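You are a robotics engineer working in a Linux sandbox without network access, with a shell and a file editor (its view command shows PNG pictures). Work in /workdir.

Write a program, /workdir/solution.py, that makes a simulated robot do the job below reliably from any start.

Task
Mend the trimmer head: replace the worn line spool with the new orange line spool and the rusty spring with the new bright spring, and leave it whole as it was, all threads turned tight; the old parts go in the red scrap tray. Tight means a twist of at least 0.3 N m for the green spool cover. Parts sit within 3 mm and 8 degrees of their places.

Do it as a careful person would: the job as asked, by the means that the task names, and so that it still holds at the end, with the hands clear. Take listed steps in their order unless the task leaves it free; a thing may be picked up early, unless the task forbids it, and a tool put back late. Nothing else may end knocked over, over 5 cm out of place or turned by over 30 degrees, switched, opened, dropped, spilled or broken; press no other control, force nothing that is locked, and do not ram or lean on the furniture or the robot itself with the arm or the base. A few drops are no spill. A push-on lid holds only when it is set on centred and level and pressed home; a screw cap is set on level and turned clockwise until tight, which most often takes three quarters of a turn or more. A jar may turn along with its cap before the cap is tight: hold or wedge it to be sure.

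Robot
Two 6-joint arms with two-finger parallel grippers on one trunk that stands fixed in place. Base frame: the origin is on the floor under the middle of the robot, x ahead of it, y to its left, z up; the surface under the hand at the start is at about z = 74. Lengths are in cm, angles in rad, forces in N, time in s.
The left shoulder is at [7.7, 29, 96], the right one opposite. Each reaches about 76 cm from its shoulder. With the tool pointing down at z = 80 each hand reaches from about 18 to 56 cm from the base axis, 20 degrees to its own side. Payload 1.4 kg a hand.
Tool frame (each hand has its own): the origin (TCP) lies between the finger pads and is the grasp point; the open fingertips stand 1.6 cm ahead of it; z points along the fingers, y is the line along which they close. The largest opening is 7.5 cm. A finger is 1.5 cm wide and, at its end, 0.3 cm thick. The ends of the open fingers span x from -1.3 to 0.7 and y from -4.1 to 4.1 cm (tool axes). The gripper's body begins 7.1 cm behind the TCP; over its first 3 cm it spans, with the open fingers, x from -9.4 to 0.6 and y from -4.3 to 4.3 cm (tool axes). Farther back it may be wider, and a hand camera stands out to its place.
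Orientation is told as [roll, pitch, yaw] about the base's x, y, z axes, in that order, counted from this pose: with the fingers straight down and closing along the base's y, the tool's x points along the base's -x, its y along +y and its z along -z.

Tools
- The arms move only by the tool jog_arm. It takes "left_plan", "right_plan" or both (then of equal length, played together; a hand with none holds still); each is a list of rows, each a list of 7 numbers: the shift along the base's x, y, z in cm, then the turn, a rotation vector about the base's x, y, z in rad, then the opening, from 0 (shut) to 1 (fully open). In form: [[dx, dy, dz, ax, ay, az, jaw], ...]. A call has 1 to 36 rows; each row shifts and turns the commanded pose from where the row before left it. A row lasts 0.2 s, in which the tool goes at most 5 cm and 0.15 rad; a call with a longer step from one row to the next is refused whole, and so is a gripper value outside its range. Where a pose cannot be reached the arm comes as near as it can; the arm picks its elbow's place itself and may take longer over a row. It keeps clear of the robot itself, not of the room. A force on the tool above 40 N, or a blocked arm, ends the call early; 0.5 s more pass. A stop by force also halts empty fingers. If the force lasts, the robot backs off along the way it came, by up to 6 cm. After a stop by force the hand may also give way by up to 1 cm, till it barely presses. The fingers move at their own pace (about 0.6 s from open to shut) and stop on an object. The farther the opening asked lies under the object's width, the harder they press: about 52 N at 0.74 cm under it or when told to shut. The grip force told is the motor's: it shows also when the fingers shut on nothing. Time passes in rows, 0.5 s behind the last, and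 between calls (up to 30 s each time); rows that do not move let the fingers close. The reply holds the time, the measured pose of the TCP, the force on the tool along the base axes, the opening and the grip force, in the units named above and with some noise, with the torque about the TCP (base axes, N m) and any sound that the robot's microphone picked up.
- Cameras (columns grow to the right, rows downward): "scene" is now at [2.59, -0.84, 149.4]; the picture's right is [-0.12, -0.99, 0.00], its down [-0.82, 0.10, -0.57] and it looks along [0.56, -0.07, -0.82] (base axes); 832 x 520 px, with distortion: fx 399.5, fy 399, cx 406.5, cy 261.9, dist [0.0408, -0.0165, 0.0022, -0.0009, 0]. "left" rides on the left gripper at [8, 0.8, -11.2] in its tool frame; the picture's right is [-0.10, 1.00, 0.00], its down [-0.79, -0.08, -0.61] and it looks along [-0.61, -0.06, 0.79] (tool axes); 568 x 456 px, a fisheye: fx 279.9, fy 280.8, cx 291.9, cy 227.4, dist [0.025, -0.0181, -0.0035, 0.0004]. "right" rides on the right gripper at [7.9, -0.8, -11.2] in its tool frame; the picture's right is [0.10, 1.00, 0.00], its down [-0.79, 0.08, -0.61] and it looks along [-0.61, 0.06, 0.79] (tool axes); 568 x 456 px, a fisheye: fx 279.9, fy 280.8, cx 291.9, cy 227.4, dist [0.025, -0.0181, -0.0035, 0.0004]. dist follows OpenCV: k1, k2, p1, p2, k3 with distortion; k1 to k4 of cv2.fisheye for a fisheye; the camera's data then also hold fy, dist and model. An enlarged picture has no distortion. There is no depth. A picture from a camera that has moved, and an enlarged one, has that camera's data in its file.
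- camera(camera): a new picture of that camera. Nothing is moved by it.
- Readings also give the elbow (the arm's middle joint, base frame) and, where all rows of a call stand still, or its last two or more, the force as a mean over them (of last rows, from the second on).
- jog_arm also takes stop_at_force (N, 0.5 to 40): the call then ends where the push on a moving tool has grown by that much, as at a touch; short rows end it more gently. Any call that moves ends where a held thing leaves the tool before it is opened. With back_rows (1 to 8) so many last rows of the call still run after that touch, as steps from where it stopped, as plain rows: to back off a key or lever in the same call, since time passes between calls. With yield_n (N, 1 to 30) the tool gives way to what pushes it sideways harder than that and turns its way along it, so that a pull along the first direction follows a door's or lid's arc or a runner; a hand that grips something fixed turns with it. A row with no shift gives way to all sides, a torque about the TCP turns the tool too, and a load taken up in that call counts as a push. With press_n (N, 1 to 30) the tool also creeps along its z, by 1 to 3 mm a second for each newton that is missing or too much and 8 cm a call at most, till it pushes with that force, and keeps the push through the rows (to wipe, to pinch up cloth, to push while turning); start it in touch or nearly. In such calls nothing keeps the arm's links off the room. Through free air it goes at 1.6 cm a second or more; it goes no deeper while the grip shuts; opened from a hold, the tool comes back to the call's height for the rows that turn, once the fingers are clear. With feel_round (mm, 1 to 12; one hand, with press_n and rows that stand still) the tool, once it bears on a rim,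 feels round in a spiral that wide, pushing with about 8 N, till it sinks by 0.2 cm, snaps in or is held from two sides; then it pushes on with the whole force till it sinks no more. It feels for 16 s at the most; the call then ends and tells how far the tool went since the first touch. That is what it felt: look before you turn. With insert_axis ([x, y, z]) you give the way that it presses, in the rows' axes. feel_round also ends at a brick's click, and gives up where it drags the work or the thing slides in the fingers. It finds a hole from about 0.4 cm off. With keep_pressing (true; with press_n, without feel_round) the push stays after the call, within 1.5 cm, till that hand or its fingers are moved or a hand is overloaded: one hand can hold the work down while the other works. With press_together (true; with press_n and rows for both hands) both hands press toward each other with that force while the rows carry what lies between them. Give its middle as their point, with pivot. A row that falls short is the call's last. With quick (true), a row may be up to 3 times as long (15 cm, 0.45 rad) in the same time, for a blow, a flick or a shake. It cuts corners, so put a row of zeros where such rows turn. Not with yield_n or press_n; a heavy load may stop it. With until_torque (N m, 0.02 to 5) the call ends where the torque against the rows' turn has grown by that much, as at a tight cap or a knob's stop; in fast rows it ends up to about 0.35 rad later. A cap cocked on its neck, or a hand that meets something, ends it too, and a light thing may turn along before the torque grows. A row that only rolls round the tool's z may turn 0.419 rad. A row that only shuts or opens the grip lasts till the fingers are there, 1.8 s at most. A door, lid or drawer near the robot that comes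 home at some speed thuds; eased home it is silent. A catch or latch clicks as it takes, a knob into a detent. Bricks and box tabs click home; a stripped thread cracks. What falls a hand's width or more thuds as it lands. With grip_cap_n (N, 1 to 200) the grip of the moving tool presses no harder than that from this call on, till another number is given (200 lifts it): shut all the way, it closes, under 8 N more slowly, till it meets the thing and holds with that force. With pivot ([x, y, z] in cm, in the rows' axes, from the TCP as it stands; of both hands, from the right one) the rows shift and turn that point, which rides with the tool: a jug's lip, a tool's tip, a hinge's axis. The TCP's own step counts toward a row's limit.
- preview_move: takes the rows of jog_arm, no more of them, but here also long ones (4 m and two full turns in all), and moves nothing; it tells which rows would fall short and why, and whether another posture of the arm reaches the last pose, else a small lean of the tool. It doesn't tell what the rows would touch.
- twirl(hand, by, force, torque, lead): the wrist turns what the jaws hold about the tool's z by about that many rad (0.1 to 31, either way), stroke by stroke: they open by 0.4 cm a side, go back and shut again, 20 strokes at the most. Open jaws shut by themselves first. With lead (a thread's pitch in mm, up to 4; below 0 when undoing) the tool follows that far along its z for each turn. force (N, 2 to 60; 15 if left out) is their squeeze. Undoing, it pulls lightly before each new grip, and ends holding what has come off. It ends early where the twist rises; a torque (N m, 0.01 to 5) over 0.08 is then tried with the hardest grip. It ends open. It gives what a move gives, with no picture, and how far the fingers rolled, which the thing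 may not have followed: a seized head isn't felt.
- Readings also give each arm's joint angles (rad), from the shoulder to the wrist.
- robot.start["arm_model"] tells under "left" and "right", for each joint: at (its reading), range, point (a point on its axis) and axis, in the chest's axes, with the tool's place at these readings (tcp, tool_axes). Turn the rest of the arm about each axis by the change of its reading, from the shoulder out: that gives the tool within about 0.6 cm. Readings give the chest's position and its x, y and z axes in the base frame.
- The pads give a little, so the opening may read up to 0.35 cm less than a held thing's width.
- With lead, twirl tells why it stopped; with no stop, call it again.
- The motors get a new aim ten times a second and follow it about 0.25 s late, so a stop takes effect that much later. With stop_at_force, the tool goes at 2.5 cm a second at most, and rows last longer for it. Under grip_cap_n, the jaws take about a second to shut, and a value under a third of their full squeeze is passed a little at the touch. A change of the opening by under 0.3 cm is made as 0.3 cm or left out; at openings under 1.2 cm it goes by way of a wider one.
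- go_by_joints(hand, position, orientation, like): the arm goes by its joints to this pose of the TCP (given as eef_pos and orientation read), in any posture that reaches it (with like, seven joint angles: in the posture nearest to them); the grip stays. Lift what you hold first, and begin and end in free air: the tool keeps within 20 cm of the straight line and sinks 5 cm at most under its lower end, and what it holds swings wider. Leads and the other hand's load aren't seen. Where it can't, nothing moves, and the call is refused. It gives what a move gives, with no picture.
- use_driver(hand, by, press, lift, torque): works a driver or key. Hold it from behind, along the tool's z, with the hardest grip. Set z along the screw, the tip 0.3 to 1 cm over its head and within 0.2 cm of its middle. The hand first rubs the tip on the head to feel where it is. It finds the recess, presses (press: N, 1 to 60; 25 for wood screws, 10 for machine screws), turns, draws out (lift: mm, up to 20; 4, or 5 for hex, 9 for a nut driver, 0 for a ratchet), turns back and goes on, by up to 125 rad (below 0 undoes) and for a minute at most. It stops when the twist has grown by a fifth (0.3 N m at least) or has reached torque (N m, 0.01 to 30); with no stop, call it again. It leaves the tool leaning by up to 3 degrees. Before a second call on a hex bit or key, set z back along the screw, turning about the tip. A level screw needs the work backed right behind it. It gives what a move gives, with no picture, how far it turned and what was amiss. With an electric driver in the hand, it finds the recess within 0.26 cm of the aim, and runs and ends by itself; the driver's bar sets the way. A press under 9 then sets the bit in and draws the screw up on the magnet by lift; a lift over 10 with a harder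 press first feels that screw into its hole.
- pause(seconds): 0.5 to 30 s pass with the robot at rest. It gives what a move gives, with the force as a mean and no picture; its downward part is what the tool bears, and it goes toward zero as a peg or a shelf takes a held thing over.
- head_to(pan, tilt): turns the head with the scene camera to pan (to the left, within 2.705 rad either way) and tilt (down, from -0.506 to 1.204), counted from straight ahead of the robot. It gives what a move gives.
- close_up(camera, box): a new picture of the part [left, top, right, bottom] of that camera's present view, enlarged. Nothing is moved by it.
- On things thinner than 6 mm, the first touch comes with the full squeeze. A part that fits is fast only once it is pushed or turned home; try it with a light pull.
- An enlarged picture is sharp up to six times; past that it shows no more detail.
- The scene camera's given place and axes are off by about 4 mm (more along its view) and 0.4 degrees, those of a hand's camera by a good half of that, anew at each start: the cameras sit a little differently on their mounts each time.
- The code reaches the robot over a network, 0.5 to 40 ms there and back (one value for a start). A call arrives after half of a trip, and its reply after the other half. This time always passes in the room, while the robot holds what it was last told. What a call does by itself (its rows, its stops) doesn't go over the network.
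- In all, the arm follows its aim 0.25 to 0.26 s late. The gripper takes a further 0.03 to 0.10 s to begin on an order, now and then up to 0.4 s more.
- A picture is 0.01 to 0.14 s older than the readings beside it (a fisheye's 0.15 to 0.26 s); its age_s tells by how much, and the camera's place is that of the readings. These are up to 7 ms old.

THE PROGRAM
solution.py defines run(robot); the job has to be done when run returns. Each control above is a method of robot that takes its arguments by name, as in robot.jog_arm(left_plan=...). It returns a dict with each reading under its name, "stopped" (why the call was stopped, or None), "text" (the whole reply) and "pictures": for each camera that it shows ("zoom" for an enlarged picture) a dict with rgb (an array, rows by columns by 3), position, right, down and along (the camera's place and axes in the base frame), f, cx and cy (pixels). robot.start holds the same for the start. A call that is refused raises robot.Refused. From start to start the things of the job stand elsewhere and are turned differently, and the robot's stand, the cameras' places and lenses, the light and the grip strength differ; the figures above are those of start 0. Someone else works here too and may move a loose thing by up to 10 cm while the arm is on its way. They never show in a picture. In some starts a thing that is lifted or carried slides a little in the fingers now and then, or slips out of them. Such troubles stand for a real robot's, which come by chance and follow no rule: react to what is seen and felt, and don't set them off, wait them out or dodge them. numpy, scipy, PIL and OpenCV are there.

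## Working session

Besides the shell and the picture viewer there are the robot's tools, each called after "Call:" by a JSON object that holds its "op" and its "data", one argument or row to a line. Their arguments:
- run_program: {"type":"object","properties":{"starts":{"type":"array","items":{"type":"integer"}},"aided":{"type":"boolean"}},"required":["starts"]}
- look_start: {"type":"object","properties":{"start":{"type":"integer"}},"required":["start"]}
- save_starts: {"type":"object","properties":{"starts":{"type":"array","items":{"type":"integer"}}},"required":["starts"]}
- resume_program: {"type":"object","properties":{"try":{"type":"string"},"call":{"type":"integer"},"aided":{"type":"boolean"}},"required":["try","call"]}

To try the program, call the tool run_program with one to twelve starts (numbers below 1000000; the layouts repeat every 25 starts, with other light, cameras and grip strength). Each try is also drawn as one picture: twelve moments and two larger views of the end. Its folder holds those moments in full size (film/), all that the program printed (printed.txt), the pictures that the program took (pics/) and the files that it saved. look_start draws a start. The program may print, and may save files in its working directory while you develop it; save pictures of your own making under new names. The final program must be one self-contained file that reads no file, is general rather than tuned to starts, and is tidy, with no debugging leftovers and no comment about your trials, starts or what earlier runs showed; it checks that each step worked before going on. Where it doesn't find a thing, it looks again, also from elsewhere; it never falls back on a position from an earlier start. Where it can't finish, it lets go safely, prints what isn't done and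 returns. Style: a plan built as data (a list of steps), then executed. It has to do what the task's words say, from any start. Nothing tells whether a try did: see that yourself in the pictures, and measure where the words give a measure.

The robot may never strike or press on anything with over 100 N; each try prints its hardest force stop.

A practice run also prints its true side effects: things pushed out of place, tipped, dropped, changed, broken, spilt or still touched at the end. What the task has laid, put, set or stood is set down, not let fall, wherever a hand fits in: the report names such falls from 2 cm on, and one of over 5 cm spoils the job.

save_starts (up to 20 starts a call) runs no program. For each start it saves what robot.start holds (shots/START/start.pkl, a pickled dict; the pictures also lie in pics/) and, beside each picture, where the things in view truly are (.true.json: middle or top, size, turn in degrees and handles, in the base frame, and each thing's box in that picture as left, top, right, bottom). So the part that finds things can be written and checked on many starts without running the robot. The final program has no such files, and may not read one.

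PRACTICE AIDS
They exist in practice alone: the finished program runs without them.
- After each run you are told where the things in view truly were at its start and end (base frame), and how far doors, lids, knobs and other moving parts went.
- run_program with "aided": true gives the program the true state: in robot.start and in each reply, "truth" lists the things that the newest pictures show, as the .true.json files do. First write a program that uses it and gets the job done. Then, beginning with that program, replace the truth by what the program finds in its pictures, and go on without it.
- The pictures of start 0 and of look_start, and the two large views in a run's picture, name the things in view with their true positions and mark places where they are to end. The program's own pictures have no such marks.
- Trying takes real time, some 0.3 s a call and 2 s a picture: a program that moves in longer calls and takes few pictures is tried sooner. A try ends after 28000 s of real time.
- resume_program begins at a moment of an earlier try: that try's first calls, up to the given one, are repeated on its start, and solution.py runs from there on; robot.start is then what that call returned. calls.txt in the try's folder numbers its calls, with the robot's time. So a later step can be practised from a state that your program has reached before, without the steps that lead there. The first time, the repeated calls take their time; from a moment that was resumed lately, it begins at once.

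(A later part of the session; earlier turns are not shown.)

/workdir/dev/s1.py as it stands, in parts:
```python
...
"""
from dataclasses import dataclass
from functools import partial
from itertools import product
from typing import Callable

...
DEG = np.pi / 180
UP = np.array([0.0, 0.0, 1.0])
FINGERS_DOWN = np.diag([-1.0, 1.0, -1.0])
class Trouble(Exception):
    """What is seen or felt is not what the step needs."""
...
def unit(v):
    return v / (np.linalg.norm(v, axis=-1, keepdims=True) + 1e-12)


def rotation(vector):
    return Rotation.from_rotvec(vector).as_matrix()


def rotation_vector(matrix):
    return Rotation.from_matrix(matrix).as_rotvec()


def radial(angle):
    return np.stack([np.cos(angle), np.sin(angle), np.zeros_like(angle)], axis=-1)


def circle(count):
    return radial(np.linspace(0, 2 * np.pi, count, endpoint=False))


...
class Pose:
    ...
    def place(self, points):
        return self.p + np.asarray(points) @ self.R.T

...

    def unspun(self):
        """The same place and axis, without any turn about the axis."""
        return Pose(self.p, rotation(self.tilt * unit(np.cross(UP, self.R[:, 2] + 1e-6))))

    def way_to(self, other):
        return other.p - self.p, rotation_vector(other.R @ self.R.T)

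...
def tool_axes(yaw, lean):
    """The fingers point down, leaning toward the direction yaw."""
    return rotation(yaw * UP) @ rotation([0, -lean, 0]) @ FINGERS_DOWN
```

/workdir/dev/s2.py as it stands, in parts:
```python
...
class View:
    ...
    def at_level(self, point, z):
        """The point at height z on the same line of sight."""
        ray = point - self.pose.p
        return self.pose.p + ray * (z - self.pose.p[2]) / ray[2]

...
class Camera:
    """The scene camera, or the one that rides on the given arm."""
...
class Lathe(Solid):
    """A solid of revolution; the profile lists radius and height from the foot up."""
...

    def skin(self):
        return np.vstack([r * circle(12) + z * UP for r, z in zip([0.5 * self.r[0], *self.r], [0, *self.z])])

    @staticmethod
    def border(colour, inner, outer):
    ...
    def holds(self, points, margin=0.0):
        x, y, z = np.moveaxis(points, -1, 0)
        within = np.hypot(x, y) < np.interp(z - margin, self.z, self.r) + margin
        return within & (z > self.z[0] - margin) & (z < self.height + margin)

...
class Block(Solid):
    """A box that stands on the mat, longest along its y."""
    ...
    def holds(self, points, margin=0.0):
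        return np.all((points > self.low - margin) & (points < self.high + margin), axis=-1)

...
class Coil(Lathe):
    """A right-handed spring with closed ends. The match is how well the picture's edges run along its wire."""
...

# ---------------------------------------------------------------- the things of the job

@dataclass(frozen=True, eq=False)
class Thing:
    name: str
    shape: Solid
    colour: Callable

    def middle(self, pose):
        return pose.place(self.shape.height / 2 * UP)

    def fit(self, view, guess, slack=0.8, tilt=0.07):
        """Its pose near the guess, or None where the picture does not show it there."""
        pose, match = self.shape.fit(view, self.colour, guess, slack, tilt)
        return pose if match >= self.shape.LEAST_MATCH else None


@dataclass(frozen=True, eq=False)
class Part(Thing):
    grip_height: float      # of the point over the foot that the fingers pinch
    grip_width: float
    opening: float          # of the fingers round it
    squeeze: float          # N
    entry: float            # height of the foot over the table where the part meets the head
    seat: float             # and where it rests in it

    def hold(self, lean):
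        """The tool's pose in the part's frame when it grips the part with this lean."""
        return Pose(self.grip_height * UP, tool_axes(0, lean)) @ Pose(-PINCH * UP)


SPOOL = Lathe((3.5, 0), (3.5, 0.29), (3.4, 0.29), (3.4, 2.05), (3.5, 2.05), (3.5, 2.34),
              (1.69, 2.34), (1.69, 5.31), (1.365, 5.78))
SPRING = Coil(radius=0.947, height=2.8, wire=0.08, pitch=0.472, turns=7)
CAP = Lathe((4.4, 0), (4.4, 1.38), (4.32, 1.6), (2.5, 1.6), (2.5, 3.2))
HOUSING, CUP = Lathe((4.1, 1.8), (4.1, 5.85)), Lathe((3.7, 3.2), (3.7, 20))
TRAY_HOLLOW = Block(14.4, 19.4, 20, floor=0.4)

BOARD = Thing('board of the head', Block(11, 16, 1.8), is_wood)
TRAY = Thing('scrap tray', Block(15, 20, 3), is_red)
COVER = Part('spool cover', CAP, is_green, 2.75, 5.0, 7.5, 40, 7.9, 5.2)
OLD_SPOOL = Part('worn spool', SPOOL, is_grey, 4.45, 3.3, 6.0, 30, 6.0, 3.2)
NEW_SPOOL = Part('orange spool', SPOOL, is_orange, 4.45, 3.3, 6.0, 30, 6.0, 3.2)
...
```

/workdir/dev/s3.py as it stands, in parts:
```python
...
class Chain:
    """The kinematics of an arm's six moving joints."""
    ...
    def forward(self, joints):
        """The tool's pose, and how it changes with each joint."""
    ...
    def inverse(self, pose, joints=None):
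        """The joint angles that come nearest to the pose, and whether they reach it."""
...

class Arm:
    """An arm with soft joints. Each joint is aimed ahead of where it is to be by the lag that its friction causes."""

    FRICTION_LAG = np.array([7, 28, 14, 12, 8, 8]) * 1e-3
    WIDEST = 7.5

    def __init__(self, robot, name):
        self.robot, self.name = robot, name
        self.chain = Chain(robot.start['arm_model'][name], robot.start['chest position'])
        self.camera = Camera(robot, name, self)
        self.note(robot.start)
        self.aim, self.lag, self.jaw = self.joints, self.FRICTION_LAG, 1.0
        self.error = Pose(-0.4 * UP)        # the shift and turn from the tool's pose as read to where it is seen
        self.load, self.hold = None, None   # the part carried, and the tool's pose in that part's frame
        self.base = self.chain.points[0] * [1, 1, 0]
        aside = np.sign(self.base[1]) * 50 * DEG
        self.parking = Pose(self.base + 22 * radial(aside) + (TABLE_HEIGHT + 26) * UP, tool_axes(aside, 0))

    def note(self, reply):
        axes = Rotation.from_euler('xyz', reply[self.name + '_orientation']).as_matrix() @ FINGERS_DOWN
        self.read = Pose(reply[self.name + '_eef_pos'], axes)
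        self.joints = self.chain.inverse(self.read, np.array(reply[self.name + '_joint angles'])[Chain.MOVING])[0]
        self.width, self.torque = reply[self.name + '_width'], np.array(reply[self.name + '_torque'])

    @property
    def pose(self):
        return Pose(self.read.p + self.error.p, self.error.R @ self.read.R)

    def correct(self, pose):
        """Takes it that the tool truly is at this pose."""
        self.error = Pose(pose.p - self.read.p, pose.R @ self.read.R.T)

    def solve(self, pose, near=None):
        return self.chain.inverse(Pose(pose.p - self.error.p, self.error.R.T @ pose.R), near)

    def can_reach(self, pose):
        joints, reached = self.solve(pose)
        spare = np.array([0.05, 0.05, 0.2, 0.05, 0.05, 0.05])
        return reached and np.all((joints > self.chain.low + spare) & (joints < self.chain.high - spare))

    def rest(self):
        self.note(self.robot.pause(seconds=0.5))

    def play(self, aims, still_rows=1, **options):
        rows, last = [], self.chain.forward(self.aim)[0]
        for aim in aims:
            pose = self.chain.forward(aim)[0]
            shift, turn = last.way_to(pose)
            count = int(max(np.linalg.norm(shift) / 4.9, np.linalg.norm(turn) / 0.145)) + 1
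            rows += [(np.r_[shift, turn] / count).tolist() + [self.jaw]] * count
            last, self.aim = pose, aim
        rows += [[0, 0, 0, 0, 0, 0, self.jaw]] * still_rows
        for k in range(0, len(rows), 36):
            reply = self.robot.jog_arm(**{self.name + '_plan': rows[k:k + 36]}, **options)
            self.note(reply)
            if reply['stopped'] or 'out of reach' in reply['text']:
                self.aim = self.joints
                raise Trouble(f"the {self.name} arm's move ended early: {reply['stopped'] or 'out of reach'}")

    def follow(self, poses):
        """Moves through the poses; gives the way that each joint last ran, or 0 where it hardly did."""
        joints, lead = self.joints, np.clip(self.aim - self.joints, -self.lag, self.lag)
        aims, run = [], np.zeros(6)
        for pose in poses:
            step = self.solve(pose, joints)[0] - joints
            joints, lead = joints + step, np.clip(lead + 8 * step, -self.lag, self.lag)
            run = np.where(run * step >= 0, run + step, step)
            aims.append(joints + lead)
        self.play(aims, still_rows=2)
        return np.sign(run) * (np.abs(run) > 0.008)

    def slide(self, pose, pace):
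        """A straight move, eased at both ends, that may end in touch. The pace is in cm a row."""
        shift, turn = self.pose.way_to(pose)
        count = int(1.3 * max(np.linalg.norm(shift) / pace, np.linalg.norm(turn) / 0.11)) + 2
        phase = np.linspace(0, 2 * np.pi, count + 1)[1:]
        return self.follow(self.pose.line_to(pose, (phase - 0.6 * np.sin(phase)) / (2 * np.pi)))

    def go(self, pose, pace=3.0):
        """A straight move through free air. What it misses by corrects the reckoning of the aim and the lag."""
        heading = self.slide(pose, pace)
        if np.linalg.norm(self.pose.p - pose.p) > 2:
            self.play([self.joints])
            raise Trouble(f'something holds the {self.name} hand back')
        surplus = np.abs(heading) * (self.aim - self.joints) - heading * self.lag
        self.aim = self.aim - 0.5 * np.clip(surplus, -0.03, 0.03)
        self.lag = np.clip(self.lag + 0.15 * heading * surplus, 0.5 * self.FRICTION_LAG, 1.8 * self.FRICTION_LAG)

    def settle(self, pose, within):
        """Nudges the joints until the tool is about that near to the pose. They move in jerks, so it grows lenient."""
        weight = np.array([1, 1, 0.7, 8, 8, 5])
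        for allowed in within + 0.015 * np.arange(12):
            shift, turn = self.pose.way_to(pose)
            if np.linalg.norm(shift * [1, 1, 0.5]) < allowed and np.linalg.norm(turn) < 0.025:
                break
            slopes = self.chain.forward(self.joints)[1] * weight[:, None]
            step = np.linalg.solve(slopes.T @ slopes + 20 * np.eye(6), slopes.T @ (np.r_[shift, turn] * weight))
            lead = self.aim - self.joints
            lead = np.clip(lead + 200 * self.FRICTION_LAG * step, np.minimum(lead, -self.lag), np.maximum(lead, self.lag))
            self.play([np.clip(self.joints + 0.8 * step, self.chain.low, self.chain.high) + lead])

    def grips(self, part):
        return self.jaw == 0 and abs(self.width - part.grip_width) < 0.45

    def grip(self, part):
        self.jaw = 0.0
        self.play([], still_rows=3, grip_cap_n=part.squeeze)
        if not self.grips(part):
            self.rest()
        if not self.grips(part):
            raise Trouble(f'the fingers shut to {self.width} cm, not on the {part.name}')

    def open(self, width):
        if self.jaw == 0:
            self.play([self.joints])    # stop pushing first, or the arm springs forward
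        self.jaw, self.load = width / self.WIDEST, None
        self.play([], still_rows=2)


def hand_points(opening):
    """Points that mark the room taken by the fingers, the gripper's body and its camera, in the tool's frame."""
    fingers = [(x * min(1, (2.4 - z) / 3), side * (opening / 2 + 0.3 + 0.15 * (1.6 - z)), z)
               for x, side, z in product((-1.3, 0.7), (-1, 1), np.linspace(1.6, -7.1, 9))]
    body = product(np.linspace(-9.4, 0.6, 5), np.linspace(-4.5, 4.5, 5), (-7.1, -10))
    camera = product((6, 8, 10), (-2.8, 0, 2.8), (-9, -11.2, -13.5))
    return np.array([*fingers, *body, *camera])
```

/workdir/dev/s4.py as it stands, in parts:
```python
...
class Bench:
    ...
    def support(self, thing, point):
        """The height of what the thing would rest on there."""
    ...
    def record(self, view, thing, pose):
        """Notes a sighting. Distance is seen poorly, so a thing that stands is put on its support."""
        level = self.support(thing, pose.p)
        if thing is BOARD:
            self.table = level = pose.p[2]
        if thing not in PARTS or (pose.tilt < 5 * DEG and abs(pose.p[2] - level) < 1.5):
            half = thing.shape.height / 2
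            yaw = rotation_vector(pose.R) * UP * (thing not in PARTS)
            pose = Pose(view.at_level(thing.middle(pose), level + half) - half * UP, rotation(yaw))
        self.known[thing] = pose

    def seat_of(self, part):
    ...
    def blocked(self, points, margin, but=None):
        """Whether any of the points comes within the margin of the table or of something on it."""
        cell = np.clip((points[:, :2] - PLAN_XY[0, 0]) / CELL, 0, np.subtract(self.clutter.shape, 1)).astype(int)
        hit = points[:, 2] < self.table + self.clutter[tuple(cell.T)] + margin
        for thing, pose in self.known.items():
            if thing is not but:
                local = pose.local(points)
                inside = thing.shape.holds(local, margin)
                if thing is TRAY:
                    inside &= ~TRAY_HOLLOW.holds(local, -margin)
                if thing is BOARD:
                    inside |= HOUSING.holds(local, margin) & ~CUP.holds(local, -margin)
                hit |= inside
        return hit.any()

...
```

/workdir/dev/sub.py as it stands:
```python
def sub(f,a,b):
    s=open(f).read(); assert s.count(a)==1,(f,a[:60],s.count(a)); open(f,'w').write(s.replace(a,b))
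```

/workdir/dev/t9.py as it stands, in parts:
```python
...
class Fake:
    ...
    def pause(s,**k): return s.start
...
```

```bash
cd /workdir/dev && mkdir -p v1 && cp s?.py dbg.py v1/ && python3 - <<'E'
from sub import sub
# ---- s1
sub('s1.py',"from dataclasses import dataclass\n","from contextlib import suppress\nfrom dataclasses import dataclass, replace\n")
sub('s1.py',"from itertools import product\n","from itertools import islice, product\n")
sub('s1.py','''    def unspun(self):
        """The same place and axis, without any turn about the axis."""
        return Pose(self.p, rotation(self.tilt * unit(np.cross(UP, self.R[:, 2] + 1e-6))))
''','''    def aligned(self, other):
        """This pose, brought to the other's place and axis by the smallest turn."""
        normal = np.cross(self.R[:, 2], other.R[:, 2])
        angle = np.arctan2(np.linalg.norm(normal), self.R[:, 2] @ other.R[:, 2])
        return Pose(other.p, rotation(angle * unit(normal)) @ self.R)
''')
# ---- s2
s=open('s2.py').read(); a=s.index('@dataclass(frozen=True, eq=False)\nclass Part')
s=s[:a]+'''@dataclass(frozen=True, eq=False)
class Part(Thing):
    grip_height: float      # of the point over the foot that the fingers pinch
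    grip_width: float
    opening: float          # of the fingers round it
    squeeze: float          # N
    entry: float            # height of the foot over the table where the part meets the head
    seat: float             # and where it rests in it

    def grip(self, lean, pinch=PINCH):
        """By its sides, with the fingers leaning by so many degrees from its axis."""
        tool = Pose(self.grip_height * UP, tool_axes(0, lean * DEG)) @ Pose(-pinch * UP)
        return Grip(self, tool, self.grip_width, self.opening)

    def grips_when_fallen(self):
        leans = sorted(range(-90, 91, 10), key=lambda lean: abs(lean - 25))
        if self.shape is not SPRING:
            return [self.grip(lean) for lean in leans]
        middle, length = Pose(self.middle(Pose())), self.shape.height
        by_ends = [middle @ Pose(R=rotation([side * np.pi / 2, 0, 0])) @ Pose(-TIP_PINCH * UP) for side in (-1, 1)]
        return [self.grip(lean, TIP_PINCH) for lean in leans] + [Grip(self, tool, length, 4.6) for tool in by_ends]

    def alike(self, pose):
        """The poses that come to the same: a lying spring may be stood on either end."""
        if self.shape is SPRING and pose.tilt > 45 * DEG:
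            return [pose, pose @ Pose(self.shape.height * UP, rotation([np.pi, 0, 0]))]
        return [pose]

    def resting(self, point, axes):
        """Its pose when it rests over the point with these axes."""
        turned = Pose(R=axes)
        return Pose(point - self.middle(turned) * [1, 1, 0] - turned.place(self.shape.skin)[:, 2].min() * UP, axes)


@dataclass(frozen=True)
class Grip:
    part: Part
    tool: Pose              # in the part's frame
    width: float
    opening: float

    def narrowed(self):
        return replace(self, opening=self.width + 1)


SPOOL = Lathe((3.5, 0), (3.5, 0.29), (3.4, 0.29), (3.4, 2.05), (3.5, 2.05), (3.5, 2.34),
              (1.69, 2.34), (1.69, 5.31), (1.365, 5.78))
SPRING = Coil(radius=0.947, height=2.8, wire=0.08, pitch=0.472, turns=7)
CAP = Lathe((4.4, 0), (4.4, 1.38), (4.32, 1.6), (2.5, 1.6), (2.5, 3.2))
HOUSING, CUP, POST = Lathe((4.1, 1.8), (4.1, 5.85)), Lathe((3.7, 3.2), (3.7, 20)), Lathe((0.7, 3.2), (0.7, 5.0))
TRAY_HOLLOW = Block(14.4, 19.4, 20, floor=0.4)

BOARD = Thing('board of the head', Block(11, 16, 1.8), is_wood)
TRAY = Thing('scrap tray', Block(15, 20, 3), is_red)
COVER = Part('spool cover', CAP, is_green, 2.75, 5.0, 7.5, 40, 7.9, 5.2)
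OLD_SPOOL = Part('worn spool', SPOOL, is_grey, 4.45, 3.3, 6.0, 30, 6.0, 3.2)
NEW_SPOOL = Part('orange spool', SPOOL, is_orange, 4.45, 3.3, 6.0, 30, 6.0, 3.2)
OLD_SPRING = Part('rusty spring', SPRING, is_rust, 1.75, 1.8, 3.6, 30, 5.1, 3.2)
NEW_SPRING = Part('bright spring', SPRING, is_steel, 1.75, 1.8, 3.6, 30, 5.1, 3.2)
PARTS = (COVER, OLD_SPOOL, NEW_SPOOL, OLD_SPRING, NEW_SPRING)


'''
open('s2.py','w').write(s)
sub('s2.py','''# ---------------------------------------------------------------- the things of the job

''','''# ---------------------------------------------------------------- the things of the job

TABLE_HEIGHT = 74.0             # roughly; it is measured on the board
COVER_HOME = 4.6                # height of the cover's foot over the table when it is screwed down
PINCH, TIP_PINCH = 0.6, 1.05    # how far ahead of the TCP the fingers pinch: as a rule, and close to the ground


''')
sub('s2.py','''
    def skin(self):
        return np.vstack([r * circle(12) + z * UP for r, z in zip([0.5 * self.r[0], *self.r], [0, *self.z])])
''','''        self.skin = np.vstack([r * circle(12) + z * UP for r, z in zip([0.5 * self.r[0], *self.r], [0, *self.z])])
''')
# ---- s3
s=open('s3.py').read(); a=s.index('class Arm:'); b=s.index('def hand_points')
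s=s[:a]+'''class Arm:
    """An arm with soft joints. Each joint is aimed ahead of where it is to be by the lag that its friction causes."""

    FRICTION_LAG = np.array([7, 26, 15, 13, 10, 10]) * 1e-3
    WIDEST = 7.5

    def __init__(self, robot, name):
        self.robot, self.name = robot, name
        self.chain = Chain(robot.start['arm_model'][name], robot.start['chest position'])
        self.camera = Camera(robot, name, self)
        self.note(robot.start)
        self.aim, self.lag, self.jaw = self.joints, self.FRICTION_LAG, 1.0
        self.error = Pose(-0.4 * UP)    # the shift and turn from the tool's pose as read to where it is seen
        self.load = None                # the grip on the part that is carried
        self.base = self.chain.points[0] * [1, 1, 0]
        aside = np.sign(self.base[1]) * 50 * DEG
        self.parking = Pose(self.base + 22 * radial(aside) + (TABLE_HEIGHT + 26) * UP, tool_axes(aside, 0))

    def note(self, reply):
        self.posture = dict(position=reply[self.name + '_eef_pos'], orientation=reply[self.name + '_orientation'],
                            like=reply[self.name + '_joint angles'])
        axes = Rotation.from_euler('xyz', self.posture['orientation']).as_matrix() @ FINGERS_DOWN
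        self.read = Pose(self.posture['position'], axes)
        self.joints = self.chain.inverse(self.read, np.array(self.posture['like'])[Chain.MOVING])[0]
        self.width, self.torque = reply[self.name + '_width'], np.array(reply[self.name + '_torque'])

    def corrected(self, read):
        return Pose(read.p + self.error.p, self.error.R @ read.R)

    @property
    def pose(self):
        return self.corrected(self.read)

    def correct(self, pose):
        """Takes it that the tool truly is at this pose."""
        self.error = Pose(pose.p - self.read.p, pose.R @ self.read.R.T)

    def solve(self, pose, near=None):
        return self.chain.inverse(Pose(pose.p - self.error.p, self.error.R.T @ pose.R), near)

    def swing(self, start, end, shares):
        """Poses on the way from start to end on which all joints turn evenly."""
        first, last = self.solve(start)[0], self.solve(end)[0]
        return [self.corrected(self.chain.forward(first + k * (last - first))[0]) for k in shares]

    def can_reach(self, *poses):
        """Whether the arm gets to these poses in turn, with some play in its joints and clear of the robot."""
        spare = np.array([0.05, 0.05, 0.2, 0.05, 0.05, 0.05])
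        for pose in poses:
            joints, reached = self.solve(pose)
            if not reached or np.any((joints < self.chain.low + spare) | (joints > self.chain.high - spare)):
                return False
        way = self.swing(self.pose, poses[0], np.linspace(0, 1, 6)) + list(poses[1:])
        rows = [np.concatenate(a.way_to(b)).tolist() + [self.jaw] for a, b in zip(way, way[1:])]
        return 'fall short' not in self.robot.preview_move(**{self.name + '_plan': rows})['text']

    def rest(self):
        self.note(self.robot.pause(seconds=0.5))

    def relax(self):
        """Aims the motors at where the arm is, whatever their aim was."""
        with suppress(self.robot.Refused):
            reply = self.robot.go_by_joints(hand=self.name, **self.posture)
            self.aim = self.joints
            self.note(reply)

    def play(self, aims, still_rows=1, **options):
        rows, last = [], self.chain.forward(self.aim)[0]
        for aim in aims:
            pose = self.chain.forward(aim)[0]
            shift, turn = last.way_to(pose)
            count = int(max(np.linalg.norm(shift) / 4.9, np.linalg.norm(turn) / 0.145)) + 1
            rows += [(np.r_[shift, turn] / count).tolist() + [self.jaw]] * count
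            last, self.aim = pose, aim
        rows += [[0, 0, 0, 0, 0, 0, self.jaw]] * still_rows
        for k in range(0, len(rows), 36):
            reply = self.robot.jog_arm(**{self.name + '_plan': rows[k:k + 36]}, **options)
            self.note(reply)
            if reply['stopped'] or 'out of reach' in reply['text']:
                self.aim = self.joints
                raise Trouble(f"the {self.name} arm's move ended early: {reply['stopped'] or 'out of reach'}")

    def follow(self, poses):
        """Moves through the poses; gives the way that each joint last ran, or 0 where it hardly did."""
        joints, lead = self.joints, np.clip(self.aim - self.joints, -self.lag, self.lag)
        aims, run = [], np.zeros(6)
        for pose in poses:
            step = self.solve(pose, joints)[0] - joints
            joints, lead = joints + step, np.clip(lead + 8 * step, -self.lag, self.lag)
            run = np.where(run * step >= 0, run + step, step)
            aims.append(np.clip(joints + lead, self.chain.low, self.chain.high))
        self.play(aims, still_rows=2)
        return np.sign(run) * (np.abs(run) > 0.008)

    def slide(self, pose, pace, path=Pose.line_to):
        """A move, eased at both ends, that may end in touch. The pace is in cm a row."""
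        shift, turn = self.pose.way_to(pose)
        count = int(1.3 * max(np.linalg.norm(shift) / pace, np.linalg.norm(turn) / 0.11)) + 2
        phase = np.linspace(0, 2 * np.pi, count + 1)[1:]
        return self.follow(path(self.pose, pose, (phase - 0.6 * np.sin(phase)) / (2 * np.pi)))

    def go(self, pose, pace=3.0, path=Pose.line_to):
        """A move through free air. What it misses by corrects the reckoning of the lag."""
        heading = self.slide(pose, pace, path)
        lead = self.aim - self.joints
        if np.linalg.norm(self.chain.forward(self.aim - np.clip(lead, -self.lag, self.lag))[0].p - self.read.p) > 2:
            self.play([self.joints])
            raise Trouble(f'something holds the {self.name} hand back')
        self.lag = np.clip(self.lag + 0.15 * heading * (lead - heading * self.lag),
                           0.6 * self.FRICTION_LAG, 1.6 * self.FRICTION_LAG)

    def settle(self, pose, within):
        """Nudges the joints until the tool is about that near to the pose. They move in jerks, so it grows lenient."""
        weight = np.array([1, 1, 0.7, 8, 8, 5])
        for allowed in within + 0.015 * np.arange(12):
            shift, turn = self.pose.way_to(pose)
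            if np.linalg.norm(shift * [1, 1, 0.5]) < allowed and np.linalg.norm(turn) < 0.025:
                break
            slopes = self.chain.forward(self.joints)[1] * weight[:, None]
            step = np.linalg.solve(slopes.T @ slopes + 20 * np.eye(6), slopes.T @ (np.r_[shift, turn] * weight))
            lead = self.aim - self.joints
            lead = np.clip(lead + 200 * self.FRICTION_LAG * step, np.minimum(lead, -self.lag), np.maximum(lead, self.lag))
            self.play([np.clip(self.joints + 0.8 * step + lead, self.chain.low, self.chain.high)])

    def has(self, grip):
        return self.jaw == 0 and abs(self.width - grip.width) < 0.45

    def shut(self, grip):
        self.jaw = 0.0
        self.play([], still_rows=3, grip_cap_n=grip.part.squeeze)
        if not self.has(grip):
            self.rest()
        if not self.has(grip):
            raise Trouble(f'the fingers shut to {self.width} cm, not on the {grip.part.name}')

    def open(self, width):
        gripping = self.jaw == 0
        if gripping:
            self.play([self.joints])    # stop pushing first, or the arm springs forward
        self.jaw, self.load = min(width / self.WIDEST, 1.0), None
        self.play([], still_rows=2)
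        if gripping:
            self.relax()


'''+s[b:]
open('s3.py','w').write(s)
# ---- s4
sub('s4.py','''        level = self.support(thing, pose.p)
        if thing is BOARD:
            self.table = level = pose.p[2]
        if thing not in PARTS or (pose.tilt < 5 * DEG and abs(pose.p[2] - level) < 1.5):
            half = thing.shape.height / 2
            yaw = rotation_vector(pose.R) * UP * (thing not in PARTS)
            pose = Pose(view.at_level(thing.middle(pose), level + half) - half * UP, rotation(yaw))
        self.known[thing] = pose
''','''        middle = thing.middle(pose)
        if thing is BOARD:
            self.table = pose.p[2]
        if thing in PARTS:
            axes = pose.R if pose.tilt > 5 * DEG else np.eye(3)
            level = thing.middle(thing.resting(self.support(thing, middle) * UP, axes))[2]
        else:
            axes, level = rotation(rotation_vector(pose.R) * UP), self.table + thing.shape.height / 2
        if thing not in PARTS or abs(middle[2] - level) < 1.2:
            middle = view.at_level(middle, level)
        self.known[thing] = Pose(middle, axes) @ Pose(-thing.shape.height / 2 * UP)
''')
sub('s4.py',"so a thing that stands is put on its support","so a thing that is near its support is put on it")
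sub('s4.py',"inside |= HOUSING.holds(local, margin) & ~CUP.holds(local, -margin)","inside |= HOUSING.holds(local, margin) & ~CUP.holds(local, -margin) | POST.holds(local, margin)")
E
grep -n "unspun\|skin()" s?.py | cut -c1-100
```

```text
s5.py:21:            points = np.vstack([points, arm.hold.local(arm.load.shape.skin())])
s5.py:79:        return pose.unspun()
s5.py:96:        options = sorted((pose.unspun().spun(bearing + k * 15 * DEG) for k in range(24)),
s5.py:134:        spin = pose.unspun().inverse() @ pose
s5.py:153:        self.known[part] = (arm.pose @ arm.hold.inverse()).unspun()
```

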